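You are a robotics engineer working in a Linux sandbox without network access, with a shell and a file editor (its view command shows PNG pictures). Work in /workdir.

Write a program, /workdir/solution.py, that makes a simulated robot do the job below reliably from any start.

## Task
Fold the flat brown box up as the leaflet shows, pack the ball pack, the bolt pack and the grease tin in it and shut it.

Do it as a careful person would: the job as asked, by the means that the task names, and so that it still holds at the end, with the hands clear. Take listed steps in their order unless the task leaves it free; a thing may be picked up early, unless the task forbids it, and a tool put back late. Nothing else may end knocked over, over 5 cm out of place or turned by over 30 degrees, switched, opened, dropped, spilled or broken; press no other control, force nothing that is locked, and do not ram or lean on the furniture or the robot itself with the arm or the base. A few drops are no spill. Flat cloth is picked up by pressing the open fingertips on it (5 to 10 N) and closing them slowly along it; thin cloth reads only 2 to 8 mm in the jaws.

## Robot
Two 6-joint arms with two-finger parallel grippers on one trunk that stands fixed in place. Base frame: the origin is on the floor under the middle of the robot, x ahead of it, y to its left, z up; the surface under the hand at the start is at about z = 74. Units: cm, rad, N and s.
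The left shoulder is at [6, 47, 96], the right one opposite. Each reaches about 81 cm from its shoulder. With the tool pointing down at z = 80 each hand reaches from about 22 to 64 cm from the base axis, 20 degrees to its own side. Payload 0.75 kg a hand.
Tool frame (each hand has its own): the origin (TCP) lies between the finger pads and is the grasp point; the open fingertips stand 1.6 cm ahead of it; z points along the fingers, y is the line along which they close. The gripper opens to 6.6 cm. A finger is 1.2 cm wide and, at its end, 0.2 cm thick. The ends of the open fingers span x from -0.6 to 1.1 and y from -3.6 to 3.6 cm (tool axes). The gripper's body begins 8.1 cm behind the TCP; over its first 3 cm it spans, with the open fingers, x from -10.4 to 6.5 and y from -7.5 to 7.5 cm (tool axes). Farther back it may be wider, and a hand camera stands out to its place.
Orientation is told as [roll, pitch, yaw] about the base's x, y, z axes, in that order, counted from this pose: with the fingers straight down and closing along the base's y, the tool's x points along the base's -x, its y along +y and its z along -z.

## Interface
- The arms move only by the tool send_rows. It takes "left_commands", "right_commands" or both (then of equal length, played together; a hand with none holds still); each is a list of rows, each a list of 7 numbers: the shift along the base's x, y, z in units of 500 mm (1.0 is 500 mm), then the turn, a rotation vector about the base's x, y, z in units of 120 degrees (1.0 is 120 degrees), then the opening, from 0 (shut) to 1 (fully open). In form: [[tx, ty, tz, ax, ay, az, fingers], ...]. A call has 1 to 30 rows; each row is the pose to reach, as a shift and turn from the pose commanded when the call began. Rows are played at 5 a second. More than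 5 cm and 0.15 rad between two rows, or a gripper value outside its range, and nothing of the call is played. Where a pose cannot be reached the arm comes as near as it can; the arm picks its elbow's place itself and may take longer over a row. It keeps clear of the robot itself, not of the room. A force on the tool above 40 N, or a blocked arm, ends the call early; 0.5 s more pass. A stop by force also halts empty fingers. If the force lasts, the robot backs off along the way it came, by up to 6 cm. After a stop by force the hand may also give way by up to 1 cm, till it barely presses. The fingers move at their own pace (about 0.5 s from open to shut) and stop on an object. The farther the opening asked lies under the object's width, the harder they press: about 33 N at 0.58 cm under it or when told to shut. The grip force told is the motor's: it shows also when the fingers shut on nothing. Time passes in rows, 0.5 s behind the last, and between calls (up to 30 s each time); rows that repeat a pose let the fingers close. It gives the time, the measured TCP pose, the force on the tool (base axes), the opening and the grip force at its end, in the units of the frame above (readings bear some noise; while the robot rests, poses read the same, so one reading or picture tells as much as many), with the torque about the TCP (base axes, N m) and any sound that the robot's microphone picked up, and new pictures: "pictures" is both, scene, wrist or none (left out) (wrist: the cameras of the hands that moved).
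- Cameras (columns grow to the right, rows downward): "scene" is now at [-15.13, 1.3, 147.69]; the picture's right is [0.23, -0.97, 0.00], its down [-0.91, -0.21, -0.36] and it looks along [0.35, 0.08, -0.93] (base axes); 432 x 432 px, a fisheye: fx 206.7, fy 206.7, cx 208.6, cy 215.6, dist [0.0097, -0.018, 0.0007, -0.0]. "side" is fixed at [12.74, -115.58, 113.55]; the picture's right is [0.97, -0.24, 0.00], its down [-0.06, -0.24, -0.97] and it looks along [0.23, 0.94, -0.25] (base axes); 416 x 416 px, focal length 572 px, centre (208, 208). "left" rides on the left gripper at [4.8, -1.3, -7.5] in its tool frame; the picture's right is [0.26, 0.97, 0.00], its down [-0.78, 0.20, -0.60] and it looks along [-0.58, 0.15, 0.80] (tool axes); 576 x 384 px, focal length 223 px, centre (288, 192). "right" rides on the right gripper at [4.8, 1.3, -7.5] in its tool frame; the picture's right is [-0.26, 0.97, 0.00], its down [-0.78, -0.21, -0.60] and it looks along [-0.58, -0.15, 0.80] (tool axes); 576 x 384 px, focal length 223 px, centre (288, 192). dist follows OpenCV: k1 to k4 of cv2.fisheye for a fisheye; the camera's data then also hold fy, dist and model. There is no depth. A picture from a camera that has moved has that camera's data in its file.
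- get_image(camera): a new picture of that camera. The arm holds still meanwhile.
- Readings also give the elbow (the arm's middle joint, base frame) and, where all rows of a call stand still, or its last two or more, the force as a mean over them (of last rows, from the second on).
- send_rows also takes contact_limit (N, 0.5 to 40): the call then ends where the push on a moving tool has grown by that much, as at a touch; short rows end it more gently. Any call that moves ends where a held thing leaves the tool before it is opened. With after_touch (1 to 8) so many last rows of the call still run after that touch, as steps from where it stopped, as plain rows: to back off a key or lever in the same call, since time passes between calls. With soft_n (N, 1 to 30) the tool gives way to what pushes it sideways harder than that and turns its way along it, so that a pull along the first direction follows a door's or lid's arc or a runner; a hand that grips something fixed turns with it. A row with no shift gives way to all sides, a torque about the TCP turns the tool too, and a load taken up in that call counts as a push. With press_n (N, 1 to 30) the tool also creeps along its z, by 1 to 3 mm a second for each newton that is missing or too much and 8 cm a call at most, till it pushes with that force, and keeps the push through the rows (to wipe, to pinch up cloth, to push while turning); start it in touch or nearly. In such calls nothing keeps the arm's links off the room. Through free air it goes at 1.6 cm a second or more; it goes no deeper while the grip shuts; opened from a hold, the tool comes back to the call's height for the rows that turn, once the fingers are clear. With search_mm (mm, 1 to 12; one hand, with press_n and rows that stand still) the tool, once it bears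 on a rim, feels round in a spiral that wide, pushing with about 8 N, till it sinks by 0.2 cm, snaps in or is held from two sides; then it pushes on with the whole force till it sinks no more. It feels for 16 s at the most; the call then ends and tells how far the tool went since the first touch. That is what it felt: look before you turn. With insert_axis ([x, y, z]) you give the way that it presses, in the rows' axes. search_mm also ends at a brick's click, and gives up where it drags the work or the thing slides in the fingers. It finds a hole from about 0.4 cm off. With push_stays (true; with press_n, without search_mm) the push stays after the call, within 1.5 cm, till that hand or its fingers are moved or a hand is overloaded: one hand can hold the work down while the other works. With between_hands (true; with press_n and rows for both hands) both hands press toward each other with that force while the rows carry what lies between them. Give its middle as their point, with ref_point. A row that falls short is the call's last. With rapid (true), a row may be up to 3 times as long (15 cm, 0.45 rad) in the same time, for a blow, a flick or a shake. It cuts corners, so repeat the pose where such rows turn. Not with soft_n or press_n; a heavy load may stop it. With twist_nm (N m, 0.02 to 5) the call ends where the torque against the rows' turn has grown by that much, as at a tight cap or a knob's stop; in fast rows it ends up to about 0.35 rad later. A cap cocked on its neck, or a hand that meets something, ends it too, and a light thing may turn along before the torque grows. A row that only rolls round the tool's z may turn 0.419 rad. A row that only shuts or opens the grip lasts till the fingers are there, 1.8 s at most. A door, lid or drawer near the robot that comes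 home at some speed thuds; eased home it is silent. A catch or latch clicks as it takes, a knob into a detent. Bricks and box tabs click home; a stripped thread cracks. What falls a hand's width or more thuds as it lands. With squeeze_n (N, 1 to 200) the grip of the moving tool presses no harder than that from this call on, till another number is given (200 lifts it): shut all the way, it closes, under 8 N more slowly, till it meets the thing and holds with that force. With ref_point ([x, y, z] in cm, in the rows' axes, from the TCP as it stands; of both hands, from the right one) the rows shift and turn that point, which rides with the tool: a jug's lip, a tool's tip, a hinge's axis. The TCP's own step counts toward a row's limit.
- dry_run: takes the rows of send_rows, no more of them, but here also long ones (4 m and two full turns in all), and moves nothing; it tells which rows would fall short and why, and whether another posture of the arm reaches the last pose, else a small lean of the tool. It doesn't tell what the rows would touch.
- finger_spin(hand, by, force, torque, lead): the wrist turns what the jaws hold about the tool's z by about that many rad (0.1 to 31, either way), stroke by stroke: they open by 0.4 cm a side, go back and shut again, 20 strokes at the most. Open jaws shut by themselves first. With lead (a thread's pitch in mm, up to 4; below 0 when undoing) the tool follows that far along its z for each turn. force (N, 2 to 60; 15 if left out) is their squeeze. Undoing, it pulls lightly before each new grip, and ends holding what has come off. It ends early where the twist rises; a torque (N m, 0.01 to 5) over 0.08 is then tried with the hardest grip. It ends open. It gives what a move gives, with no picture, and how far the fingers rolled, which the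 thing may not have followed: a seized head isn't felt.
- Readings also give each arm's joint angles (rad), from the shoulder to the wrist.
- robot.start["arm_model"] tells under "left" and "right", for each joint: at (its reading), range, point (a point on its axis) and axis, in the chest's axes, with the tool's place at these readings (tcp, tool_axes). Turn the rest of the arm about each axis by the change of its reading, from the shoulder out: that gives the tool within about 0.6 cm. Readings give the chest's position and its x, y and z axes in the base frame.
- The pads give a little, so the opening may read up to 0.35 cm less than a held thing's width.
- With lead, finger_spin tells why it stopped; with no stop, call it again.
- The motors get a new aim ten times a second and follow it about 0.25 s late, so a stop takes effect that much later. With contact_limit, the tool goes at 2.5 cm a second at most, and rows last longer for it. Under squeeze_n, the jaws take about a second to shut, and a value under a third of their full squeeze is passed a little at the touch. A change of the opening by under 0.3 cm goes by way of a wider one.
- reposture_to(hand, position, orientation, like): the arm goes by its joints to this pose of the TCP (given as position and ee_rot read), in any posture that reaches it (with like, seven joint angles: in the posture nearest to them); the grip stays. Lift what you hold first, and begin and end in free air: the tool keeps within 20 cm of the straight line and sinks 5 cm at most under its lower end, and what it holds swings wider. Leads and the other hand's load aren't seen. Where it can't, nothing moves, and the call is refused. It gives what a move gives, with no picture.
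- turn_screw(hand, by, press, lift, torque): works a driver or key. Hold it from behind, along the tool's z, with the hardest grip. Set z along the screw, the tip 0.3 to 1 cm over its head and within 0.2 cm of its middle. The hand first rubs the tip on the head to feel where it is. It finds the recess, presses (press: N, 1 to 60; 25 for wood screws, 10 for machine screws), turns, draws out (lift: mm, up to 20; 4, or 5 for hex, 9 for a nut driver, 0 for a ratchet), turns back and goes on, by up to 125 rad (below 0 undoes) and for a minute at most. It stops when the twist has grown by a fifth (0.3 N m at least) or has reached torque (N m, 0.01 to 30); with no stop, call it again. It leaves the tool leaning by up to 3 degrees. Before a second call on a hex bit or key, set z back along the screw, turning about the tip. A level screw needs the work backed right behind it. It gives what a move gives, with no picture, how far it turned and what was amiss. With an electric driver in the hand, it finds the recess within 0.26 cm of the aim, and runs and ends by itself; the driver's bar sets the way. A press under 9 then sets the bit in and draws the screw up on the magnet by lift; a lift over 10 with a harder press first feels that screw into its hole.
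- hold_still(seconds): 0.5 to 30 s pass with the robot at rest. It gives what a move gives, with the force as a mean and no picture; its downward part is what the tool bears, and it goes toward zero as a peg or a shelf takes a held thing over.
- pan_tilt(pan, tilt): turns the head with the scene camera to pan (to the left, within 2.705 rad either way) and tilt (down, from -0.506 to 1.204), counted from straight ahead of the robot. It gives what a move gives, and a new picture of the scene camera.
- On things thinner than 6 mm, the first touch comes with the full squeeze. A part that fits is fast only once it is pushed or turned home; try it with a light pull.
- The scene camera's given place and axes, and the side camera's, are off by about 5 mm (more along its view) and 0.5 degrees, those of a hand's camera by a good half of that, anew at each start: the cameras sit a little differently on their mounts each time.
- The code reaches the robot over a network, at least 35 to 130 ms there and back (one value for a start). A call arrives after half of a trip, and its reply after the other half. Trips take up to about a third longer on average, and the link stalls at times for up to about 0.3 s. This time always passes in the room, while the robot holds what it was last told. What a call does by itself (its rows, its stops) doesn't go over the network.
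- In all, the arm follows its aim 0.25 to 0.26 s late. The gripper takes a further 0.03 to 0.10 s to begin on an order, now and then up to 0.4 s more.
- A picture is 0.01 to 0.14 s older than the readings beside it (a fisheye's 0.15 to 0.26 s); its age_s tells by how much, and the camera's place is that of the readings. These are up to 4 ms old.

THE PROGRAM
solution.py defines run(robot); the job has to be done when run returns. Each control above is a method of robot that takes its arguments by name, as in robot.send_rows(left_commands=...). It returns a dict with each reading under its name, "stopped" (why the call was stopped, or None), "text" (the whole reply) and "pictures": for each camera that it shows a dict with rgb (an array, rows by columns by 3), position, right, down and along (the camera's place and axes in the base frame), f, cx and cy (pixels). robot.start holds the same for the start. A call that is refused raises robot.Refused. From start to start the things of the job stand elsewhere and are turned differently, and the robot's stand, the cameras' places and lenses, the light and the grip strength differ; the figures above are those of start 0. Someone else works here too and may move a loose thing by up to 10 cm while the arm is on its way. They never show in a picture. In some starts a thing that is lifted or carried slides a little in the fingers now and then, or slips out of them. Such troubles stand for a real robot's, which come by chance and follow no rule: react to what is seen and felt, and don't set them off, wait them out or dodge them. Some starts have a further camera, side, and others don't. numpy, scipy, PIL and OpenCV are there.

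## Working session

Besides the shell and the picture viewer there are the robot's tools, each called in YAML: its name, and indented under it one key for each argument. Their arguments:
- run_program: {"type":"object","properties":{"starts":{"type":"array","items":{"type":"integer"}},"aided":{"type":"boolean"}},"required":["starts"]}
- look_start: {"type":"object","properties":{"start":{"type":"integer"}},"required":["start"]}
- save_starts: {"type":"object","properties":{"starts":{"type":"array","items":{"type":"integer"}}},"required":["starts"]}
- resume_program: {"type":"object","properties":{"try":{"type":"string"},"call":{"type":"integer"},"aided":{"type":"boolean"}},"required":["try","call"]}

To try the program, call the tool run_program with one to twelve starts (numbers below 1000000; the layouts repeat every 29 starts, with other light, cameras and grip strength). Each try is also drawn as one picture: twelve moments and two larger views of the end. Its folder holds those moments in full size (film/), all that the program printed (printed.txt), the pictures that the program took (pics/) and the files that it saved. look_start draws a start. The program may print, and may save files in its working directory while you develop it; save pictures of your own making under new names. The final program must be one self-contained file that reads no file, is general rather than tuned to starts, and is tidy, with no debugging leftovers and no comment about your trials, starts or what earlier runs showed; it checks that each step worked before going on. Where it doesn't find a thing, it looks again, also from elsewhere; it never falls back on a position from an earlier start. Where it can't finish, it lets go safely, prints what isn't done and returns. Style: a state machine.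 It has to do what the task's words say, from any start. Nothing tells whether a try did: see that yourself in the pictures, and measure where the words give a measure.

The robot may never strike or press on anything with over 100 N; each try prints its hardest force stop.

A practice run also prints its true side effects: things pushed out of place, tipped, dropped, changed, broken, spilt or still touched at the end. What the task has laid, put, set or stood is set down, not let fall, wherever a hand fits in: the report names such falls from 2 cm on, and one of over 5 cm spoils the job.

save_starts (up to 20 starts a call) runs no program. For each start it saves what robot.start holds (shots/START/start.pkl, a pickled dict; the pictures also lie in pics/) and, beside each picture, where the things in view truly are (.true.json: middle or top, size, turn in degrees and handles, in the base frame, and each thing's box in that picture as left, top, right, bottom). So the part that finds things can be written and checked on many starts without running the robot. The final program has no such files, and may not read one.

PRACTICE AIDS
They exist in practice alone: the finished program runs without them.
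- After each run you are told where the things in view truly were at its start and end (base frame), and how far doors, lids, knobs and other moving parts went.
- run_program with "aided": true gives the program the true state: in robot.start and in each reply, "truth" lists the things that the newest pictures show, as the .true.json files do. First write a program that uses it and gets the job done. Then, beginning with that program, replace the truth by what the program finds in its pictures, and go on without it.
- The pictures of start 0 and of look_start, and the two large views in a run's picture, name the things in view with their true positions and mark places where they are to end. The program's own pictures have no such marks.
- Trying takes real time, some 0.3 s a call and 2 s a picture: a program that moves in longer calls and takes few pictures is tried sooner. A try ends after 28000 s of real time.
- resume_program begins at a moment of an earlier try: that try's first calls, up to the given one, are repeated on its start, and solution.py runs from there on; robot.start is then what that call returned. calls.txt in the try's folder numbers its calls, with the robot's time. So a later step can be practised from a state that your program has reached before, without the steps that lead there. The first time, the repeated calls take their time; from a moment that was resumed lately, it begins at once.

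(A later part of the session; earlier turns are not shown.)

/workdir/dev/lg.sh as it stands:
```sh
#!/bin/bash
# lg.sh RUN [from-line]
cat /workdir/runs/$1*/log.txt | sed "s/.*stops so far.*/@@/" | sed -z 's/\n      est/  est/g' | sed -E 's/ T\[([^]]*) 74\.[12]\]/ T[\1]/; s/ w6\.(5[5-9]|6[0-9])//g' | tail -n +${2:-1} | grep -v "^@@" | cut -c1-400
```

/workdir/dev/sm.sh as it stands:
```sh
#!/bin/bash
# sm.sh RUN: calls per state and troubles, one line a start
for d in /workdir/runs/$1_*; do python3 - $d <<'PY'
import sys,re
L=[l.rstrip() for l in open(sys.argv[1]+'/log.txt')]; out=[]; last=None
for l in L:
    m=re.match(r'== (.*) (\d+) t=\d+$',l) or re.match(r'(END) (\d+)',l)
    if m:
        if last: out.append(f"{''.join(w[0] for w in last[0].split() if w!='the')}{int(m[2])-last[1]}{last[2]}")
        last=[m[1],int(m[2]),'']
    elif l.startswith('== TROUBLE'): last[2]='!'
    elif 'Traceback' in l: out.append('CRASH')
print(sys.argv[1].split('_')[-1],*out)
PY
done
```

run_program:
  starts: [5,6,10,11,13,14,15,16]
  aided: true

```text
start 5: the program ran to its end; ended at 746 s after 406 calls; force stops 0; side effects: none; picture: runs/052_start5/film.png
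truly, at the start (base frame, cm): flat brown box middle [37.2, -16.6, 74.1], turned -174.0 degrees; ball pack middle [29.7, 25.6, 75.0], turned 98.0 degrees; flat brown box inside top [37.2, -16.8, 74.3], turned -174.0 degrees; bolt pack middle [53.2, 10.7, 75.0], turned -98.0 degrees; grease tin middle [42.9, 12.5, 75.0], turned 4.0 degrees; flat brown box back wall middle [38.3, -27.4, 74.1], turned to -0.0 degrees (shut 90.0, open 0.0); flat brown box right side middle [26.0, -17.7, 74.1], turned to -0.0 degrees (shut 90.0, open 0.0); flat brown box left side middle [48.5, -15.5, 74.1], turned to -0.0 degrees (shut 90.0, open 0.0); flat brown box front wall middle [36.2, -5.8, 74.1], turned to -0.0 degrees (shut 90.0, open 0.0); flat brown box right back ear middle [27.0, -28.4, 74.1], turned to 0.0 degrees (shut 90.0, open 0.0); flat brown box left back ear middle [49.5, -26.2, 74.1], turned to 0.0 degrees (shut 90.0, open 0.0); flat brown box wall top middle [35.9, -2.9, 74.1], turned to -0.0 degrees (shut 90.0, open 0.0); flat brown box right front ear middle [24.9, -7.0, 74.1], turned to -0.0 degrees (shut 90.0, open 0.0); flat brown box left front ear middle [47.4, -4.8, 74.1], turned to -0.0 degrees (shut 90.0, open 0.0); flat brown box inner wall middle [35.6, 0.1, 74.1], turned to -0.0 degrees (shut 90.0, open 0.0); flat brown box lid middle [39.3, -37.6, 74.1], turned to 0.0 degrees (shut 90.0, open 0.0)
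truly, at the end (base frame, cm): flat brown box middle [38.8, -4.1, 74.1], turned -173.0 degrees; ball pack middle [35.4, -1.5, 75.3], turned 97.0 degrees; flat brown box inside top [38.8, -4.2, 74.3], turned -173.0 degrees; bolt pack middle [41.4, -0.9, 75.3], turned -83.0 degrees; grease tin middle [39.3, -7.4, 75.3], turned 11.0 degrees; flat brown box wall top middle [37.9, 3.7, 79.5], turned to 88.1 degrees (shut 90.0, open 0.0); flat brown box front wall middle [37.8, 4.1, 76.8], turned to 89.5 degrees (shut 90.0, open 0.0); flat brown box right back ear middle [34.0, -12.5, 76.8], turned to 90.0 degrees (shut 90.0, open 0.0); flat brown box left front ear middle [43.5, 4.4, 76.8], turned to 89.6 degrees (shut 90.0, open 0.0); flat brown box inner wall middle [37.9, 3.4, 76.9], turned to 91.1 degrees (shut 90.0, open 0.0); flat brown box back wall middle [39.7, -12.2, 76.8], turned to 90.4 degrees (shut 90.0, open 0.0); flat brown box lid flap middle [37.9, 3.0, 76.6], turned to 88.2 degrees (shut 90.0, open 0.0); flat brown box right front ear middle [32.2, 3.1, 76.8], turned to 89.6 degrees (shut 90.0, open 0.0); flat brown box left back ear middle [45.3, -11.2, 76.8], turned to 90.0 degrees (shut 90.0, open 0.0); leaflet middle [65.2, -19.0, 87.3], turned -89.0 degrees; masking tape middle [67.0, 24.0, 75.2], turned -90.0 degrees
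truly, parts that move: flat brown box back wall turns from 90 (shut) to 0 (open) degrees: -0 at the start, -1.2 to 90.5 on the way, 90.4 at the end; flat brown box right side turns from 90 (shut) to 0 (open) degrees: -0 at the start, -0 to 152.5 on the way, 89.5 at the end; flat brown box left side turns from 90 (shut) to 0 (open) degrees: -0 at the start, -0 to 158.2 on the way, 89.8 at the end; flat brown box front wall turns from 90 (shut) to 0 (open) degrees: -0 at the start, -0.1 to 90.5 on the way, 89.5 at the end; flat brown box right back ear turns from 90 (shut) to 0 (open) degrees: 0 at the start, -51 to 144.9 on the way, 90 at the end; flat brown box left back ear turns from 90 (shut) to 0 (open) degrees: 0 at the start, -68.8 to 145.6 on the way, 90 at the end; flat brown box wall top turns from 90 (shut) to 0 (open) degrees: -0 at the start, -0.3 to 95.1 on the way, 88.1 at the end; flat brown box right front ear turns from 90 (shut) to 0 (open) degrees: -0 at the start, -51 to 144.6 on the way, 89.6 at the end
The box is folded, packed and shut.

start 6: the program ran to its end; ended at 768 s after 440 calls; force stops 0; side effects: none; picture: runs/052_start6/film.png
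truly, at the start (base frame, cm): flat brown box middle [32.9, -7.3, 74.1], turned -162.0 degrees; ball pack middle [29.6, 22.8, 75.0], turned -41.0 degrees; flat brown box inside top [32.9, -7.4, 74.3], turned -162.0 degrees; bolt pack middle [44.5, 32.7, 75.0], turned -11.0 degrees; grease tin middle [44.0, 19.3, 75.0], turned 49.0 degrees; flat brown box front wall middle [29.5, 3.0, 74.1], turned to -0.0 degrees (shut 90.0, open 0.0); flat brown box left side middle [43.6, -3.7, 74.1], turned to -0.0 degrees (shut 90.0, open 0.0); flat brown box wall top middle [28.5, 5.9, 74.1], turned to -0.0 degrees (shut 90.0, open 0.0); flat brown box left front ear middle [40.2, 6.5, 74.1], turned to -0.0 degrees (shut 90.0, open 0.0); flat brown box inner wall middle [27.6, 8.6, 74.1], turned to -0.0 degrees (shut 90.0, open 0.0); flat brown box back wall middle [36.3, -17.5, 74.1], turned to -0.0 degrees (shut 90.0, open 0.0); flat brown box right side middle [22.1, -10.8, 74.1], turned to -0.0 degrees (shut 90.0, open 0.0); flat brown box left back ear middle [47.0, -13.9, 74.1], turned to 0.0 degrees (shut 90.0, open 0.0); flat brown box right back ear middle [25.5, -21.0, 74.1], turned to 0.0 degrees (shut 90.0, open 0.0); leaflet middle [64.7, -12.1, 87.3], turned -89.0 degrees; flat brown box lid middle [39.5, -27.3, 74.1], turned to 0.0 degrees (shut 90.0, open 0.0)
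truly, at the end (base frame, cm): flat brown box middle [38.4, -3.5, 74.1], turned -175.0 degrees; ball pack middle [35.3, -0.8, 75.3], turned -83.0 degrees; flat brown box inside top [38.4, -3.7, 74.3], turned -175.0 degrees; bolt pack middle [41.4, -0.3, 75.3], turned -85.0 degrees; grease tin middle [39.0, -6.8, 75.3], turned 55.0 degrees; flat brown box wall top middle [37.7, 4.3, 79.5], turned to 89.6 degrees (shut 90.0, open 0.0); flat brown box front wall middle [37.6, 4.7, 76.8], turned to 89.5 degrees (shut 90.0, open 0.0); flat brown box left front ear middle [43.4, 4.9, 76.8], turned to 89.6 degrees (shut 90.0, open 0.0); flat brown box inner wall middle [37.7, 3.9, 76.8], turned to 89.7 degrees (shut 90.0, open 0.0); flat brown box lid flap middle [37.7, 3.6, 76.6], turned to 88.2 degrees (shut 90.0, open 0.0); flat brown box right back ear middle [33.4, -11.8, 76.8], turned to 90.0 degrees (shut 90.0, open 0.0); flat brown box back wall middle [39.2, -11.6, 76.8], turned to 90.4 degrees (shut 90.0, open 0.0); flat brown box left back ear middle [44.8, -10.7, 76.8], turned to 90.0 degrees (shut 90.0, open 0.0); masking tape middle [67.0, 29.0, 75.2], turned -90.0 degrees; flat brown box lid middle [38.5, -3.9, 79.1], turned to 92.0 degrees (shut 90.0, open 0.0); flat brown box left lid wing middle [46.7, -2.9, 77.1], turned to 88.1 degrees (shut 90.0, open 0.0)
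truly, parts that move: flat brown box front wall turns from 90 (shut) to 0 (open) degrees: -0 at the start, -0.9 to 90.5 on the way, 89.5 at the end; flat brown box left side turns from 90 (shut) to 0 (open) degrees: -0 at the start, -0 to 158.4 on the way, 89.8 at the end; flat brown box wall top turns from 90 (shut) to 0 (open) degrees: -0 at the start, -0.3 to 97.9 on the way, 89.6 at the end; flat brown box left front ear turns from 90 (shut) to 0 (open) degrees: -0 at the start, -69.9 to 144.5 on the way, 89.6 at the end; flat brown box inner wall turns from 90 (shut) to 0 (open) degrees: -0 at the start, -0 to 109.4 on the way, 89.7 at the end; flat brown box back wall turns from 90 (shut) to 0 (open) degrees: -0 at the start, -1.2 to 90.5 on the way, 90.4 at the end; flat brown box right side turns from 90 (shut) to 0 (open) degrees: -0 at the start, -0 to 154.3 on the way, 89.5 at the end; flat brown box left back ear turns from 90 (shut) to 0 (open) degrees: 0 at the start, -66.8 to 146.4 on the way, 90 at the end
The box is folded, packed and shut.

start 10: the program ran to its end; ended at 764 s after 434 calls; force stops 0; side effects: none; picture: runs/052_start10/film.png
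truly, at the start (base frame, cm): flat brown box middle [37.2, -9.1, 74.1], turned -178.0 degrees; ball pack middle [41.8, 13.8, 75.0], turned -167.0 degrees; flat brown box inside top [37.2, -9.2, 74.3], turned -178.0 degrees; bolt pack middle [51.6, 19.8, 75.0], turned 133.0 degrees; grease tin middle [34.9, 24.9, 75.0], turned 126.0 degrees; flat brown box right side middle [25.9, -9.4, 74.1], turned to -0.0 degrees (shut 90.0, open 0.0); flat brown box right front ear middle [25.7, 1.4, 74.1], turned to -0.0 degrees (shut 90.0, open 0.0); flat brown box front wall middle [36.9, 1.7, 74.1], turned to -0.0 degrees (shut 90.0, open 0.0); flat brown box wall top middle [36.9, 4.7, 74.1], turned to -0.0 degrees (shut 90.0, open 0.0); flat brown box inner wall middle [36.8, 7.7, 74.1], turned to -0.0 degrees (shut 90.0, open 0.0); flat brown box right back ear middle [26.2, -20.1, 74.1], turned to 0.0 degrees (shut 90.0, open 0.0); flat brown box back wall middle [37.5, -19.9, 74.1], turned to -0.0 degrees (shut 90.0, open 0.0); flat brown box left side middle [48.6, -8.8, 74.1], turned to -0.0 degrees (shut 90.0, open 0.0); flat brown box left front ear middle [48.2, 2.0, 74.1], turned to -0.0 degrees (shut 90.0, open 0.0); masking tape middle [72.0, 24.0, 75.2], turned -90.0 degrees; flat brown box left back ear middle [48.8, -19.5, 74.1], turned to 0.0 degrees (shut 90.0, open 0.0)
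truly, at the end (base frame, cm): flat brown box middle [38.5, -3.7, 74.1], turned -173.0 degrees; ball pack middle [35.3, -1.1, 75.3], turned 96.0 degrees; flat brown box inside top [38.5, -3.8, 74.3], turned -173.0 degrees; bolt pack middle [41.4, -0.7, 75.3], turned 96.0 degrees; grease tin middle [38.9, -7.2, 75.3], turned 134.0 degrees; flat brown box wall top middle [37.5, 4.1, 79.5], turned to 87.9 degrees (shut 90.0, open 0.0); flat brown box front wall middle [37.5, 4.5, 76.8], turned to 89.5 degrees (shut 90.0, open 0.0); flat brown box right back ear middle [33.7, -12.1, 76.8], turned to 90.0 degrees (shut 90.0, open 0.0); flat brown box inner wall middle [37.6, 3.8, 76.9], turned to 91.4 degrees (shut 90.0, open 0.0); flat brown box left front ear middle [43.2, 4.8, 76.8], turned to 89.6 degrees (shut 90.0, open 0.0); flat brown box back wall middle [39.5, -11.7, 76.8], turned to 90.4 degrees (shut 90.0, open 0.0); flat brown box lid flap middle [37.6, 3.4, 76.6], turned to 88.2 degrees (shut 90.0, open 0.0); flat brown box right front ear middle [31.8, 3.4, 76.8], turned to 89.6 degrees (shut 90.0, open 0.0); flat brown box left back ear middle [45.1, -10.7, 76.8], turned to 90.0 degrees (shut 90.0, open 0.0); flat brown box lid middle [38.5, -4.1, 79.1], turned to 92.0 degrees (shut 90.0, open 0.0); flat brown box right lid wing middle [30.3, -4.9, 77.1], turned to 88.0 degrees (shut 90.0, open 0.0)
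truly, parts that move: flat brown box right side turns from 90 (shut) to 0 (open) degrees: -0 at the start, -0 to 152 on the way, 89.5 at the end; flat brown box right front ear turns from 90 (shut) to 0 (open) degrees: -0 at the start, -49 to 144.4 on the way, 89.6 at the end; flat brown box front wall turns from 90 (shut) to 0 (open) degrees: -0 at the start, -0.1 to 90.5 on the way, 89.5 at the end; flat brown box wall top turns from 90 (shut) to 0 (open) degrees: -0 at the start, -0.3 to 96.9 on the way, 87.9 at the end; flat brown box inner wall turns from 90 (shut) to 0 (open) degrees: -0 at the start, -0 to 109.2 on the way, 91.4 at the end; flat brown box right back ear turns from 90 (shut) to 0 (open) degrees: 0 at the start, -49 to 145.4 on the way, 90 at the end; flat brown box back wall turns from 90 (shut) to 0 (open) degrees: -0 at the start, -0.6 to 90.5 on the way, 90.4 at the end; flat brown box left side turns from 90 (shut) to 0 (open) degrees: -0 at the start, -0 to 158 on the way, 89.5 at the end
The box is folded, packed and shut.

start 11: the program ran to its end; ended at 794 s after 431 calls; force stops 0; side effects: none; picture: runs/052_start11/film.png
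truly, at the start (base frame, cm): flat brown box middle [44.0, -6.0, 74.1], turned -174.0 degrees; ball pack middle [57.8, 27.9, 75.0], turned -75.0 degrees; flat brown box inside top [44.1, -6.2, 74.3], turned -174.0 degrees; bolt pack middle [31.5, 25.0, 75.0], turned -135.0 degrees; grease tin middle [44.9, 22.2, 75.0], turned -136.0 degrees; flat brown box right side middle [32.8, -7.2, 74.1], turned to -0.0 degrees (shut 90.0, open 0.0); flat brown box right front ear middle [31.7, 3.5, 74.1], turned to -0.0 degrees (shut 90.0, open 0.0); flat brown box right back ear middle [33.9, -17.9, 74.1], turned to 0.0 degrees (shut 90.0, open 0.0); flat brown box front wall middle [42.9, 4.8, 74.1], turned to -0.0 degrees (shut 90.0, open 0.0); flat brown box wall top middle [42.6, 7.7, 74.1], turned to -0.0 degrees (shut 90.0, open 0.0); flat brown box back wall middle [45.2, -16.8, 74.1], turned to -0.0 degrees (shut 90.0, open 0.0); flat brown box inner wall middle [42.3, 10.7, 74.1], turned to -0.0 degrees (shut 90.0, open 0.0); flat brown box left side middle [55.3, -4.8, 74.1], turned to -0.0 degrees (shut 90.0, open 0.0); flat brown box left front ear middle [54.1, 5.9, 74.1], turned to -0.0 degrees (shut 90.0, open 0.0); flat brown box right lid wing middle [36.1, -28.4, 74.1], turned to 0.0 degrees (shut 90.0, open 0.0); flat brown box left back ear middle [56.4, -15.5, 74.1], turned to 0.0 degrees (shut 90.0, open 0.0)
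truly, at the end (base frame, cm): flat brown box middle [38.5, -4.0, 74.1], turned -176.0 degrees; ball pack middle [35.4, -0.9, 75.3], turned -87.0 degrees; flat brown box inside top [38.5, -4.2, 74.3], turned -176.0 degrees; bolt pack middle [41.5, -0.9, 75.3], turned 94.0 degrees; grease tin middle [38.5, -7.3, 75.3], turned -133.0 degrees; flat brown box wall top middle [37.9, 3.8, 79.5], turned to 87.8 degrees (shut 90.0, open 0.0); flat brown box front wall middle [37.9, 4.1, 76.8], turned to 89.5 degrees (shut 90.0, open 0.0); flat brown box right back ear middle [33.2, -12.2, 76.8], turned to 90.0 degrees (shut 90.0, open 0.0); flat brown box back wall middle [39.0, -12.2, 76.8], turned to 90.4 degrees (shut 90.0, open 0.0); flat brown box inner wall middle [38.0, 3.4, 76.9], turned to 91.4 degrees (shut 90.0, open 0.0); flat brown box left front ear middle [43.7, 4.2, 76.8], turned to 89.6 degrees (shut 90.0, open 0.0); flat brown box right front ear middle [32.2, 3.4, 76.8], turned to 89.6 degrees (shut 90.0, open 0.0); flat brown box lid flap middle [38.0, 3.1, 76.6], turned to 88.2 degrees (shut 90.0, open 0.0); flat brown box left back ear middle [44.7, -11.5, 76.8], turned to 90.0 degrees (shut 90.0, open 0.0); flat brown box lid middle [38.5, -4.5, 79.1], turned to 92.0 degrees (shut 90.0, open 0.0); flat brown box right lid wing middle [30.2, -4.8, 77.1], turned to 88.0 degrees (shut 90.0, open 0.0)
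truly, parts that move: flat brown box right side turns from 90 (shut) to 0 (open) degrees: -0 at the start, -0 to 152.6 on the way, 89.6 at the end; flat brown box right front ear turns from 90 (shut) to 0 (open) degrees: -0 at the start, -51.1 to 144.6 on the way, 89.6 at the end; flat brown box right back ear turns from 90 (shut) to 0 (open) degrees: 0 at the start, -51 to 145.2 on the way, 90 at the end; flat brown box front wall turns from 90 (shut) to 0 (open) degrees: -0 at the start, -0.1 to 90.5 on the way, 89.5 at the end; flat brown box wall top turns from 90 (shut) to 0 (open) degrees: -0 at the start, -0.3 to 97.1 on the way, 87.8 at the end; flat brown box back wall turns from 90 (shut) to 0 (open) degrees: -0 at the start, -0.8 to 90.5 on the way, 90.4 at the end; flat brown box inner wall turns from 90 (shut) to 0 (open) degrees: -0 at the start, -0 to 109.1 on the way, 91.4 at the end; flat brown box left side turns from 90 (shut) to 0 (open) degrees: -0 at the start, -0 to 158.3 on the way, 89.8 at the end
The box is folded, packed and shut.

start 13: the program ran to its end; ended at 761 s after 423 calls; force stops 0; side effects: none; picture: runs/052_start13/film.png
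truly, at the start (base frame, cm): flat brown box middle [44.3, -8.2, 74.1], turned -166.0 degrees; ball pack middle [34.7, 23.8, 75.0], turned -27.0 degrees; flat brown box inside top [44.3, -8.3, 74.3], turned -166.0 degrees; bolt pack middle [55.9, 14.5, 75.0], turned 144.0 degrees; grease tin middle [59.9, 22.9, 75.0], turned 67.0 degrees; flat brown box inner wall middle [40.1, 8.1, 74.1], turned to -0.0 degrees (shut 90.0, open 0.0); flat brown box wall top middle [40.9, 5.2, 74.1], turned to -0.0 degrees (shut 90.0, open 0.0); flat brown box right side middle [33.3, -11.0, 74.1], turned to 0.0 degrees (shut 90.0, open 0.0); flat brown box right front ear middle [30.7, -0.5, 74.1], turned to -0.0 degrees (shut 90.0, open 0.0); flat brown box front wall middle [41.6, 2.3, 74.1], turned to -0.0 degrees (shut 90.0, open 0.0); flat brown box right back ear middle [36.0, -21.4, 74.1], turned to 0.0 degrees (shut 90.0, open 0.0); flat brown box left front ear middle [52.6, 5.0, 74.1], turned to -0.0 degrees (shut 90.0, open 0.0); flat brown box back wall middle [46.9, -18.7, 74.1], turned to -0.0 degrees (shut 90.0, open 0.0); flat brown box right lid wing middle [39.6, -31.5, 74.1], turned to 0.0 degrees (shut 90.0, open 0.0); flat brown box left side middle [55.2, -5.4, 74.1], turned to -0.0 degrees (shut 90.0, open 0.0); flat brown box lid middle [49.5, -28.6, 74.1], turned to 0.0 degrees (shut 90.0, open 0.0)
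truly, at the end (base frame, cm): flat brown box middle [38.9, -3.5, 74.1], turned -175.0 degrees; ball pack middle [35.5, -0.8, 75.3], turned -85.0 degrees; flat brown box inside top [38.9, -3.7, 74.3], turned -175.0 degrees; bolt pack middle [41.6, -0.5, 75.3], turned 95.0 degrees; grease tin middle [39.1, -7.0, 75.3], turned 57.0 degrees; flat brown box wall top middle [38.2, 4.3, 79.5], turned to 87.9 degrees (shut 90.0, open 0.0); flat brown box front wall middle [38.1, 4.7, 76.8], turned to 89.5 degrees (shut 90.0, open 0.0); flat brown box inner wall middle [38.2, 3.9, 76.9], turned to 91.3 degrees (shut 90.0, open 0.0); flat brown box left front ear middle [43.9, 4.8, 76.8], turned to 89.6 degrees (shut 90.0, open 0.0); flat brown box right front ear middle [32.5, 3.8, 76.8], turned to 89.6 degrees (shut 90.0, open 0.0); flat brown box lid flap middle [38.2, 3.6, 76.6], turned to 88.2 degrees (shut 90.0, open 0.0); flat brown box right back ear middle [33.8, -11.8, 76.8], turned to 90.0 degrees (shut 90.0, open 0.0); flat brown box back wall middle [39.6, -11.6, 76.8], turned to 90.4 degrees (shut 90.0, open 0.0); flat brown box left back ear middle [45.3, -10.8, 76.8], turned to 90.0 degrees (shut 90.0, open 0.0); flat brown box lid middle [38.9, -4.0, 79.1], turned to 92.0 degrees (shut 90.0, open 0.0); flat brown box left lid wing middle [47.1, -3.0, 77.1], turned to 88.0 degrees (shut 90.0, open 0.0)
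truly, parts that move: flat brown box inner wall turns from 90 (shut) to 0 (open) degrees: -0 at the start, -0 to 108.6 on the way, 91.3 at the end; flat brown box wall top turns from 90 (shut) to 0 (open) degrees: -0 at the start, -0.3 to 97 on the way, 87.9 at the end; flat brown box right side turns from 90 (shut) to 0 (open) degrees: 0 at the start, -0.3 to 152.9 on the way, 89.5 at the end; flat brown box right front ear turns from 90 (shut) to 0 (open) degrees: -0 at the start, -52.3 to 144.6 on the way, 89.6 at the end; flat brown box front wall turns from 90 (shut) to 0 (open) degrees: -0 at the start, -0.1 to 90.5 on the way, 89.5 at the end; flat brown box right back ear turns from 90 (shut) to 0 (open) degrees: 0 at the start, -52.3 to 144.7 on the way, 90 at the end; flat brown box left front ear turns from 90 (shut) to 0 (open) degrees: -0 at the start, -69.9 to 144.9 on the way, 89.6 at the end; flat brown box back wall turns from 90 (shut) to 0 (open) degrees: -0 at the start, -1.2 to 90.5 on the way, 90.4 at the end
The box is folded, packed and shut.

start 14: the program ran to its end; ended at 763 s after 422 calls; force stops 0; side effects: none; picture: runs/052_start14/film.png
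truly, at the start (base frame, cm): flat brown box middle [37.7, -11.0, 74.1], turned 156.0 degrees; ball pack middle [54.6, 10.7, 75.0], turned -11.0 degrees; flat brown box inside top [37.7, -11.1, 74.3], turned 156.0 degrees; bolt pack middle [31.2, 14.7, 75.0], turned 140.0 degrees; grease tin middle [40.7, 17.2, 75.0], turned -151.0 degrees; flat brown box back wall middle [33.4, -20.9, 74.1], turned to -0.0 degrees (shut 90.0, open 0.0); flat brown box right side middle [27.4, -6.5, 74.1], turned to -0.0 degrees (shut 90.0, open 0.0); flat brown box right back ear middle [23.1, -16.3, 74.1], turned to 0.0 degrees (shut 90.0, open 0.0); flat brown box front wall middle [42.1, -1.1, 74.1], turned to -0.0 degrees (shut 90.0, open 0.0); flat brown box left side middle [48.1, -15.5, 74.1], turned to -0.0 degrees (shut 90.0, open 0.0); flat brown box left back ear middle [43.8, -25.4, 74.1], turned to 0.0 degrees (shut 90.0, open 0.0); flat brown box right front ear middle [31.7, 3.4, 74.1], turned to -0.0 degrees (shut 90.0, open 0.0); flat brown box wall top middle [43.3, 1.7, 74.1], turned to -0.0 degrees (shut 90.0, open 0.0); flat brown box lid middle [29.3, -30.4, 74.1], turned to 0.0 degrees (shut 90.0, open 0.0); flat brown box right lid wing middle [19.8, -26.6, 74.1], turned to 0.0 degrees (shut 90.0, open 0.0); flat brown box left front ear middle [52.4, -5.7, 74.1], turned to -0.0 degrees (shut 90.0, open 0.0)
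truly, at the end (base frame, cm): flat brown box middle [39.0, -3.3, 74.1], turned -175.0 degrees; ball pack middle [35.7, -0.7, 75.3], turned -87.0 degrees; flat brown box inside top [39.0, -3.4, 74.3], turned -175.0 degrees; bolt pack middle [41.9, -0.2, 75.3], turned 95.0 degrees; grease tin middle [39.2, -6.7, 75.3], turned -147.0 degrees; flat brown box wall top middle [38.3, 4.5, 79.5], turned to 88.7 degrees (shut 90.0, open 0.0); flat brown box front wall middle [38.3, 4.9, 76.8], turned to 89.5 degrees (shut 90.0, open 0.0); flat brown box inner wall middle [38.3, 4.2, 76.9], turned to 90.6 degrees (shut 90.0, open 0.0); flat brown box back wall middle [39.7, -11.4, 76.8], turned to 90.5 degrees (shut 90.0, open 0.0); flat brown box left front ear middle [44.0, 5.0, 76.8], turned to 89.6 degrees (shut 90.0, open 0.0); flat brown box right front ear middle [32.6, 4.0, 76.8], turned to 89.6 degrees (shut 90.0, open 0.0); flat brown box lid flap middle [38.3, 3.8, 76.6], turned to 88.2 degrees (shut 90.0, open 0.0); flat brown box left back ear middle [45.4, -10.6, 76.8], turned to 90.0 degrees (shut 90.0, open 0.0); leaflet middle [64.7, -19.0, 87.3], turned -90.0 degrees; flat brown box lid middle [39.0, -3.7, 79.1], turned to 92.0 degrees (shut 90.0, open 0.0); masking tape middle [67.0, 24.0, 75.2], turned -90.0 degrees
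truly, parts that move: flat brown box back wall turns from 90 (shut) to 0 (open) degrees: -0 at the start, -1 to 90.5 on the way, 90.5 at the end; flat brown box right side turns from 90 (shut) to 0 (open) degrees: -0 at the start, -0 to 153.7 on the way, 89.5 at the end; flat brown box right back ear turns from 90 (shut) to 0 (open) degrees: 0 at the start, -54.9 to 145 on the way, 89.6 at the end; flat brown box front wall turns from 90 (shut) to 0 (open) degrees: -0 at the start, -0.1 to 90.5 on the way, 89.5 at the end; flat brown box left side turns from 90 (shut) to 0 (open) degrees: -0 at the start, -0 to 158.1 on the way, 89.5 at the end; flat brown box left back ear turns from 90 (shut) to 0 (open) degrees: 0 at the start, -68.1 to 146.8 on the way, 90 at the end; flat brown box right front ear turns from 90 (shut) to 0 (open) degrees: -0 at the start, -55 to 144.5 on the way, 89.6 at the end; flat brown box wall top turns from 90 (shut) to 0 (open) degrees: -0 at the start, -0.3 to 96.9 on the way, 88.7 at the end
The box is folded, packed and shut.

start 15: the program ran to its end; ended at 796 s after 449 calls; force stops 0; side effects: none; picture: runs/052_start15/film.png
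truly, at the start (base frame, cm): flat brown box middle [33.5, -17.1, 74.1], turned -174.0 degrees; ball pack middle [32.1, 20.6, 75.0], turned -69.0 degrees; flat brown box inside top [33.5, -17.2, 74.3], turned -174.0 degrees; bolt pack middle [40.2, 13.6, 75.0], turned -43.0 degrees; grease tin middle [45.3, 5.0, 75.0], turned 168.0 degrees; flat brown box inner wall middle [31.8, -0.4, 74.1], turned to -0.0 degrees (shut 90.0, open 0.0); flat brown box front wall middle [32.4, -6.3, 74.1], turned to -0.0 degrees (shut 90.0, open 0.0); flat brown box wall top middle [32.1, -3.3, 74.1], turned to -0.0 degrees (shut 90.0, open 0.0); flat brown box right front ear middle [21.2, -7.5, 74.1], turned to -0.0 degrees (shut 90.0, open 0.0); flat brown box right side middle [22.2, -18.2, 74.1], turned to 0.0 degrees (shut 90.0, open 0.0); masking tape middle [67.0, 24.0, 75.2], turned -90.0 degrees; flat brown box left front ear middle [43.7, -5.2, 74.1], turned to -0.0 degrees (shut 90.0, open 0.0); glue stick middle [70.0, 11.0, 78.8], turned -90.0 degrees; flat brown box left side middle [44.8, -15.9, 74.1], turned to -0.0 degrees (shut 90.0, open 0.0); flat brown box back wall middle [34.6, -27.8, 74.1], turned to -0.0 degrees (shut 90.0, open 0.0); flat brown box right back ear middle [23.3, -28.9, 74.1], turned to 0.0 degrees (shut 90.0, open 0.0)
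truly, at the end (base frame, cm): flat brown box middle [38.4, -3.8, 74.1], turned -173.0 degrees; ball pack middle [35.0, -1.1, 75.3], turned -83.0 degrees; flat brown box inside top [38.4, -4.0, 74.3], turned -173.0 degrees; bolt pack middle [41.1, -0.5, 75.3], turned -85.0 degrees; grease tin middle [38.7, -7.0, 75.3], turned 173.0 degrees; flat brown box wall top middle [37.4, 4.0, 79.5], turned to 88.9 degrees (shut 90.0, open 0.0); flat brown box front wall middle [37.4, 4.3, 76.8], turned to 89.5 degrees (shut 90.0, open 0.0); flat brown box back wall middle [39.4, -11.9, 76.8], turned to 90.4 degrees (shut 90.0, open 0.0); flat brown box left front ear middle [43.1, 4.7, 76.8], turned to 89.6 degrees (shut 90.0, open 0.0); flat brown box inner wall middle [37.5, 3.6, 76.8], turned to 90.3 degrees (shut 90.0, open 0.0); flat brown box lid flap middle [37.5, 3.3, 76.6], turned to 88.3 degrees (shut 90.0, open 0.0); flat brown box left back ear middle [45.0, -10.9, 76.8], turned to 90.0 degrees (shut 90.0, open 0.0); leaflet middle [65.0, -20.6, 87.3], turned -89.0 degrees; flat brown box lid middle [38.4, -4.3, 79.1], turned to 92.0 degrees (shut 90.0, open 0.0); masking tape middle [67.0, 24.0, 75.2], turned -90.0 degrees; flat brown box right side middle [29.8, -4.8, 76.8], turned to 89.5 degrees (shut 90.0, open 0.0)
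truly, parts that move: flat brown box inner wall turns from 90 (shut) to 0 (open) degrees: -0 at the start, -0 to 109.8 on the way, 90.3 at the end; flat brown box front wall turns from 90 (shut) to 0 (open) degrees: -0 at the start, -0.1 to 90.5 on the way, 89.5 at the end; flat brown box wall top turns from 90 (shut) to 0 (open) degrees: -0 at the start, -0.3 to 97.3 on the way, 88.9 at the end; flat brown box right front ear turns from 90 (shut) to 0 (open) degrees: -0 at the start, -48.9 to 144.7 on the way, 89.6 at the end; flat brown box right side turns from 90 (shut) to 0 (open) degrees: 0 at the start, 0 to 151.9 on the way, 89.5 at the end; flat brown box left front ear turns from 90 (shut) to 0 (open) degrees: -0 at the start, -68.2 to 146.1 on the way, 89.6 at the end; flat brown box left side turns from 90 (shut) to 0 (open) degrees: -0 at the start, -0 to 157.9 on the way, 89.5 at the end; flat brown box back wall turns from 90 (shut) to 0 (open) degrees: -0 at the start, -1.2 to 90.5 on the way, 90.4 at the end
The box is folded, packed and shut.

start 16: the program ran to its end; ended at 841 s after 464 calls; force stops 1, the hardest at 47 N; side effects: none; picture: runs/052_start16/film.png
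truly, at the start (base frame, cm): flat brown box middle [38.9, -12.9, 74.1], turned 161.0 degrees; ball pack middle [31.4, 22.2, 75.0], turned -155.0 degrees; flat brown box inside top [38.9, -13.1, 74.3], turned 161.0 degrees; bolt pack middle [39.8, 13.9, 75.0], turned -10.0 degrees; grease tin middle [52.7, 24.8, 75.0], turned 113.0 degrees; flat brown box right side middle [28.2, -9.2, 74.1], turned to 0.0 degrees (shut 90.0, open 0.0); flat brown box inner wall middle [44.5, 2.9, 74.1], turned to -0.0 degrees (shut 90.0, open 0.0); flat brown box right front ear middle [31.8, 1.0, 74.1], turned to -0.0 degrees (shut 90.0, open 0.0); flat brown box right back ear middle [24.7, -19.3, 74.1], turned to 0.0 degrees (shut 90.0, open 0.0); flat brown box back wall middle [35.3, -23.1, 74.1], turned to -0.0 degrees (shut 90.0, open 0.0); flat brown box wall top middle [43.5, 0.1, 74.1], turned to -0.0 degrees (shut 90.0, open 0.0); flat brown box front wall middle [42.5, -2.7, 74.1], turned to 0.0 degrees (shut 90.0, open 0.0); flat brown box left side middle [49.6, -16.7, 74.1], turned to -0.0 degrees (shut 90.0, open 0.0); flat brown box right lid wing middle [22.1, -29.7, 74.1], turned to 0.0 degrees (shut 90.0, open 0.0); flat brown box left back ear middle [46.0, -26.8, 74.1], turned to 0.0 degrees (shut 90.0, open 0.0); flat brown box lid middle [31.9, -32.8, 74.1], turned to 0.0 degrees (shut 90.0, open 0.0)
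truly, at the end (base frame, cm): flat brown box middle [37.8, -3.3, 74.1], turned -175.0 degrees; ball pack middle [34.7, -0.5, 75.3], turned 95.0 degrees; flat brown box inside top [37.9, -3.5, 74.3], turned -175.0 degrees; bolt pack middle [40.8, -0.2, 75.3], turned -85.0 degrees; grease tin middle [38.1, -6.6, 75.3], turned 117.0 degrees; flat brown box wall top middle [37.2, 4.5, 79.5], turned to 87.8 degrees (shut 90.0, open 0.0); flat brown box front wall middle [37.2, 4.9, 76.8], turned to 89.5 degrees (shut 90.0, open 0.0); flat brown box inner wall middle [37.2, 4.2, 76.9], turned to 91.4 degrees (shut 90.0, open 0.0); flat brown box left front ear middle [42.9, 5.0, 76.8], turned to 89.6 degrees (shut 90.0, open 0.0); flat brown box right front ear middle [31.5, 4.1, 76.8], turned to 89.6 degrees (shut 90.0, open 0.0); flat brown box lid flap middle [37.3, 3.8, 76.6], turned to 88.2 degrees (shut 90.0, open 0.0); flat brown box back wall middle [38.5, -11.4, 76.8], turned to 90.5 degrees (shut 90.0, open 0.0); flat brown box left back ear middle [44.2, -10.6, 76.8], turned to 90.0 degrees (shut 90.0, open 0.0); leaflet middle [65.2, -21.6, 87.3], turned -90.0 degrees; flat brown box lid middle [37.9, -3.7, 79.1], turned to 92.0 degrees (shut 90.0, open 0.0); masking tape middle [67.0, 24.0, 75.2], turned -90.0 degrees
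truly, parts that move: flat brown box right side turns from 90 (shut) to 0 (open) degrees: 0 at the start, 0 to 153.3 on the way, 89.5 at the end; flat brown box inner wall turns from 90 (shut) to 0 (open) degrees: -0 at the start, -0 to 109.2 on the way, 91.4 at the end; flat brown box right front ear turns from 90 (shut) to 0 (open) degrees: -0 at the start, -53.9 to 144.7 on the way, 89.6 at the end; flat brown box right back ear turns from 90 (shut) to 0 (open) degrees: 0 at the start, -53.8 to 144.7 on the way, 89.6 at the end; flat brown box back wall turns from 90 (shut) to 0 (open) degrees: -0 at the start, -1.4 to 90.5 on the way, 90.5 at the end; flat brown box wall top turns from 90 (shut) to 0 (open) degrees: -0 at the start, -0.5 to 96.7 on the way, 87.8 at the end; flat brown box front wall turns from 90 (shut) to 0 (open) degrees: 0 at the start, -0.4 to 90.5 on the way, 89.5 at the end; flat brown box left side turns from 90 (shut) to 0 (open) degrees: -0 at the start, -0 to 158.1 on the way, 89.8 at the end
Trouble in 'clear the way': stopped in row 5 (left hand): the force on the tool passed its limit at 47 N (the readings are from after the stop); the commanded pose is now the measured one
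The box is folded, packed and shut.
```

```bash
cd /workdir; dev/sm.sh 052; grep -a "TROUBLE" runs/052*/log.txt | cut -c1-150
```

```text
start10 fb9 cw34 fufs37 funs29 fibe26 cwa3 fife44 fufw20 rfwoe6 lit12 ffw44 fnw26 ff28 rl25 pbp15 pbp15 pgt15 tlo14 tiw13 tif9 pls6 thaastiss4
start11 fb9 cw31 fufs38 funs29 fibe26 cwa7 fife35 fufw20 rfwoe6 lit12 ffw44 fnw26 ff28 rl25 pbp15 pbp19 pgt15 tlo14 tiw13 tif9 pls6 thaastiss4
start13 fb9 cw25 fufs38 funs28 fibe26 cwa3 fife35 fufw20 rfwoe6 lit12 ffw44 fnw26 ff35 rl25 pbp15 pbp15 pgt15 tlo14 tiw13 tif9 pls6 thaastiss4
start14 fb9 cw34 fufs37 funs28 fibe26 cwa3 fife35 fufw19 rfwoe6 lit12 ffw44 fnw26 ff27 rl25 pbp15 pbp15 pgt15 tlo14 tiw13 tif9 pls6 thaastiss4
start15 fb9 cw34 fufs47 funs37 fibe26 cwa3 fife35 fufw21 rfwoe6 lit10 ffw44 fnw26 ff35 rl25 pbp15 pbp15 pgt15 tlo14 tiw13 tif9 pls6 thaastiss4
start16 fb9 cw33! cw16 fufs46 funs37 fibe26 cwa3 fife35 fufw20 rfwoe6 lit12 ffw44 fnw26 ff35 rl25 pbp15 pbp15 pgt15 tlo14 tiw13 tif9 pls6 thaastiss4
start5 fb9 cw25 fufs38 funs28 fibe26 cwa3 fife35 fufw21 rfwoe6 lit10 ffw35 fnw26 ff28 rl25 pbp15 pbp15 pgt15 tlo14 tiw13 tif9 pls6 thaastiss4
start6 fb9 cw23 fufs56 funs37 fibe26 cwa3 fife35 fufw21 rfwoe6 lit10 ffw44 fnw26 ff28 rl25 pbp15 pbp15 pgt15 tlo14 tiw13 tif9 pls6 thaastiss4
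runs/052_start16/log.txt:== TROUBLE clear the way 29 stopped in row 5 (left hand): the force on the tool passed its limit at 47 N (the readings are fr
```

```bash
cd /workdir; ls; ls src dev; wc -l src/*; dev/lg.sh 052_start16 | head -80
```

```text
dev
pics
runs
sheet.py
shots
solution.py
src
start0
tools.py
v
dev:
base.py
box.py
clear.py
e1.py
e10.py
e11.py
e12.py
e13.py
e14.py
e15.py
e16.py
e17.py
e18.py
e19.py
e2.py
e20.py
e21.py
e22.py
e23.py
e24.py
e3.py
e4.py
e5.py
e6.py
e7.py
e8.py
e9.py
fake.py
flatfit.py
full.py
gauge.py
harness.py
hid.py
itemeval.py
items_sheet.py
itemset.py
kin.py
lagfit.py
lg.sh
lidv.py
loc.py
loc2.py
lt.sh
mk.py
ov.py
pic.py
pry.py
pry2.py
sm.sh
t1.py
t2.py

src:
a_geom.py
b_arm.py
c_track.py
d_rig.py
e_items.py
f_job.py
g_run.py
  149 src/a_geom.py
  141 src/b_arm.py
  335 src/c_track.py
  114 src/d_rig.py
   82 src/e_items.py
  632 src/f_job.py
   56 src/g_run.py
 1509 total
== find the box 0 t=0
1 t=3 |l [-4.06 29.90 21.89] d[-0.06 -0.10 -0.11] e0.5 F[3 -2 0] |r [-4.06 -37.95 21.84] d[-0.06 0.05 -0.16] e0.3 F[4 2 1]
2 search -> 1.0
2 see scene 1 est[38.6 -12.1] -19.1 T[38.9 -12.9] -19
3 t=8 |l [-2.14 17.09 15.96] d[-0.14 0.09 -0.04] e0.6 F[-8 4 -1] |r [-0.13 -16.01 15.98] d[-0.13 -0.01 -0.02] e0.5 F[-3 -3 -0]
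4 see left 1 est[38.7 -12.4] -19.3 T[38.9 -12.9] -19
5 see right 1 est[38.7 -12.4] -19.3 T[38.9 -12.9] -19
6 t=12 |l [-2.83 11.17 7.90] d[0.17 0.17 -0.10] e0.2 F[-7 4 1] |r [5.13 -11.94 8.09] d[0.13 0.06 0.09] e0.3 F[0 0 2]
7 see left 1 est[38.9 -13.0] -19.4 T[38.9 -12.9] -19
8 see right 1 est[39.0 -12.9] -19.3 T[38.9 -12.9] -19
9 peek scene est[39.0 -12.9] -19.3 T[38.9 -12.9] -19
== clear the way 9 t=12
10 t=16 |l [-10.72 39.43 20.96] d[0.01 -0.16 -0.04] e0.7 F[6 -1 0] w0.00
11 item ball pack [31.5 22.2] 26.0 [31.4 22.2 75.0] 25.0
11 item grease tin [52.8 24.9] 0.0 [52.7 24.8 75.0] -67.0
12 t=19 |l [-6.62 27.26 21.02] d[-0.20 -0.06 0.02] e0.5 F[-7 4 -1] w0.00
13 item bolt pack [39.9 14.0] -10.0 [39.8 13.9 75.0] -10.0
14 t=22 |l [0.51 40.39 4.52] d[0.03 0.16 0.02] e0.6 F[0 -1 2]
15 item grease tin [52.8 24.6] 0.0 [52.7 24.8 75.0] -67.0
16 t=24 |l [0.49 39.98 0.61] d[-0.10 0.03 0.01] e0.3 F[-0 0 2]
17 t=25 |l [0.52 39.97 0.60] d[-0.07 0.02 -0.00] e0.3 F[-1 0 4] w5.22
18 t=28 |l [-7.01 41.26 3.39] d[0.08 -0.02 -0.01] e0.3 F[6 -1 -2] w5.22
19 t=29 |l [-7.01 41.27 3.39] d[-0.00 0.01 -0.00] e0.0 F[5 -1 -4] w5.22
20 t=30 |l [-7.18 41.23 0.59] d[-0.09 -0.05 -0.01] e0.2 F[2 -1 4] w5.22
21 t=32 |l [-7.49 41.30 0.27] d[-0.39 0.01 -0.33] e0.8 F[-3 -0 2]
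22 t=34 |l [-7.03 41.32 5.91] d[0.06 0.04 0.01] e0.3 F[-0 0 -4]
23 t=38 |l [-18.77 30.60 4.59] d[-0.05 -0.03 0.09] e0.4 F[-0 -0 2]
24 item ball pack [31.4 22.1] 26.0 [31.4 22.2 75.0] 25.0
25 t=40 |l [-18.82 30.55 0.65] d[-0.04 0.05 0.05] e0.3 F[1 -0 2]
26 t=42 |l [-18.85 30.54 0.61] d[-0.07 0.03 0.01] e0.3 F[3 -1 9] w3.69
27 t=48 |l [-22.28 35.93 3.24] d[-0.09 -0.06 -0.16] e0.5 F[3 -3 -3] w3.69
28 t=50 |l [-22.28 35.94 3.25] d[-0.00 0.01 0.01] e0.0 F[3 -2 -3] w3.69
29   ! stopped in row 5 (left hand): the force on the tool passed its limit at 47 N (the readings are from after the stop); the commanded pose is now the measured one
29 STOP stopped in row 5 (left hand): the force on the tool passed its limit at 47 N (the readings are from after the stop); the commanded pose is now the measured one
29 t=51 |l [-21.81 35.82 2.13] d[0.00 0.00 0.00] e0.0 F[2 -2 1] w2.82
== TROUBLE clear the way 29 stopped in row 5 (left hand): the force on the tool passed its limit at 47 N (the readings are from after the stop); the commanded pose is now the measured one
30 t=53 |l [-18.87 30.64 3.27] d[-0.09 0.13 -0.13] e0.5 F[-4 3 2] w0.01
31 t=54 |l [-18.85 30.63 3.28] d[0.02 -0.01 0.01] e0.1 F[-3 2 1] w0.01
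32 t=56 |l [-18.81 30.55 3.31] d[0.07 -0.09 0.04] e0.3 F[-2 2 2] w2.01
33 t=58 |l [-19.05 30.50 8.85] d[-0.13 -0.16 -0.15] e0.1 F[-1 0 -4] w2.01
34 t=60 |l [-22.23 33.64 15.98] d[-0.10 -0.13 -0.02] e0.4 F[4 -3 -1] w2.01
35 t=61 |r [4.83 -12.26 7.82] d[0.01 0.04 0.03] e0.1 F[-0 -1 0]
36 t=63 |r [4.71 -13.17 11.54] d[-0.11 -0.13 -0.16] e0.5 F[-0 -0 -4]
37 t=64 |r [4.33 -17.70 15.87] d[0.07 -0.23 -0.13] e0.2 F[3 3 -1]
38 t=70 |l [-17.10 39.53 21.86] d[-0.04 0.04 -0.14] e0.6 F[-4 1 -2] |r [5.29 -24.42 21.99] d[-0.16 0.26 -0.01] e0.6 F[4 3 0]
39 search -> 1.0
39 see scene 1 est[39.0 -13.0] -19.4 T[38.9 -12.9] -19
40 t=74 |l [-7.55 15.38 14.97] d[-0.01 0.01 -0.03] e0.1 F[-5 4 -0] |r [5.98 -17.11 15.06] d[-0.00 -0.13 0.06] e0.2 F[1 1 2]
42 see left 1 est[39.0 -13.0] -19.4 T[38.9 -12.9] -19
42 see right 1 est[39.1 -13.0] -19.3 T[38.9 -12.9] -19
== clear the way 42 t=74
43 t=78 |l [-10.75 39.65 21.03] d[0.07 0.02 0.03] e0.3 F[6 -2 0] w0.02
44 item ball pack [32.3 28.2] -90.0 [32.2 28.2 75.0] -89.0
44 item grease tin [46.1 28.5] 0.0 [45.9 28.5 75.0] -67.0
45 t=81 |l [-6.62 27.33 21.03] d[-0.10 -0.03 0.03] e0.3 F[-7 4 -2] w0.02
46 item bolt pack [39.9 14.0] -10.0 [39.8 13.9 75.0] -10.0
47 t=85 |l [-8.17 25.81 4.56] d[-0.02 0.13 0.06] e0.9 F[-0 -0 2]
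48 item bolt pack [39.9 13.7] -10.0 [39.8 13.9 75.0] -10.0
49 t=87 |l [-8.08 25.38 0.55] d[-0.03 -0.01 -0.05] e0.5 F[0 0 2]
50 t=88 |l [-8.08 25.37 0.52] d[-0.02 -0.02 -0.08] e0.5 F[1 -0 2] w3.33
51 t=93 |l [-13.17 37.77 3.27] d[0.02 -0.18 -0.13] e0.8 F[4 -2 -2] w3.33
52 t=94 |l [-13.19 37.79 3.27] d[-0.02 0.02 -0.00] e0.0 F[5 -2 -3] w3.33
53 t=96 |l [-13.35 38.05 0.49] d[-0.16 0.09 -0.11] e0.2 F[2 -1 4] w3.33
54 t=98 |l [-13.37 38.11 0.49] d[-0.17 0.16 -0.11] e0.4 F[-0 -0 2] w4.69
55 t=99 |l [-13.22 38.08 5.93] d[-0.03 0.13 0.03] e0.4 F[-0 0 -4] w4.69
56 t=101 |l [-10.79 39.66 20.96] d[0.03 0.03 -0.04] e0.3 F[-1 -0 -3] w0.00
57 item ball pack [32.3 28.2] -90.0 [32.2 28.2 75.0] -89.0
57 item bolt pack [39.2 27.5] -90.0 [39.0 27.4 75.0] -90.0
57 item grease tin [46.1 28.5] 0.0 [45.9 28.5 75.0] -67.0
58 peek scene est[39.1 -13.0] -19.3 T[38.9 -12.9] -19
== fold up the far side 58 t=101
59 t=107 |l [0.09 10.66 2.03] d[0.09 0.16 0.03] e0.5 F[1 0 2] |r [-0.03 -19.86 1.80] d[-0.03 0.14 -0.07] e0.3 F[2 1 3]
61 see left 1 est[39.3 -13.0] -19.4 T[38.9 -12.9] -19
61 see right 1 est[39.2 -13.0] -19.6 T[38.9 -12.9] -19
62 t=109 |l [0.09 10.55 0.57] d[0.09 0.05 0.07] e0.4 F[-7 3 8] |r [-0.08 -20.20 0.27] d[-0.08 -0.20 -0.10] e0.3 F[-1 1 7]
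63 t=112 |l [-5.41 17.43 0.55] d[0.02 0.28 0.05] e0.5 F[6 -4 8] |r [4.68 -11.87 0.26] d[0.03 -0.24 -0.11] e0.2 F[-3 -5 7]
64 t=114 |l [0.30 10.56 8.61] d[0.12 0.04 0.11] e0.4 F[-1 0 -3] |r [-0.02 -20.06 8.32] d[-0.02 -0.07 -0.05] e0.2 F[-0 -1 -3]
67 see left 1 est[39.3 -6.1] -4.3 T[39.0 -6.0] -4
67 see right 1 est[39.3 -6.1] -4.4 T[39.0 -6.0] -4
67 see scene 1 est[39.3 -6.1] -4.5 T[39.0 -6.0] -4
```

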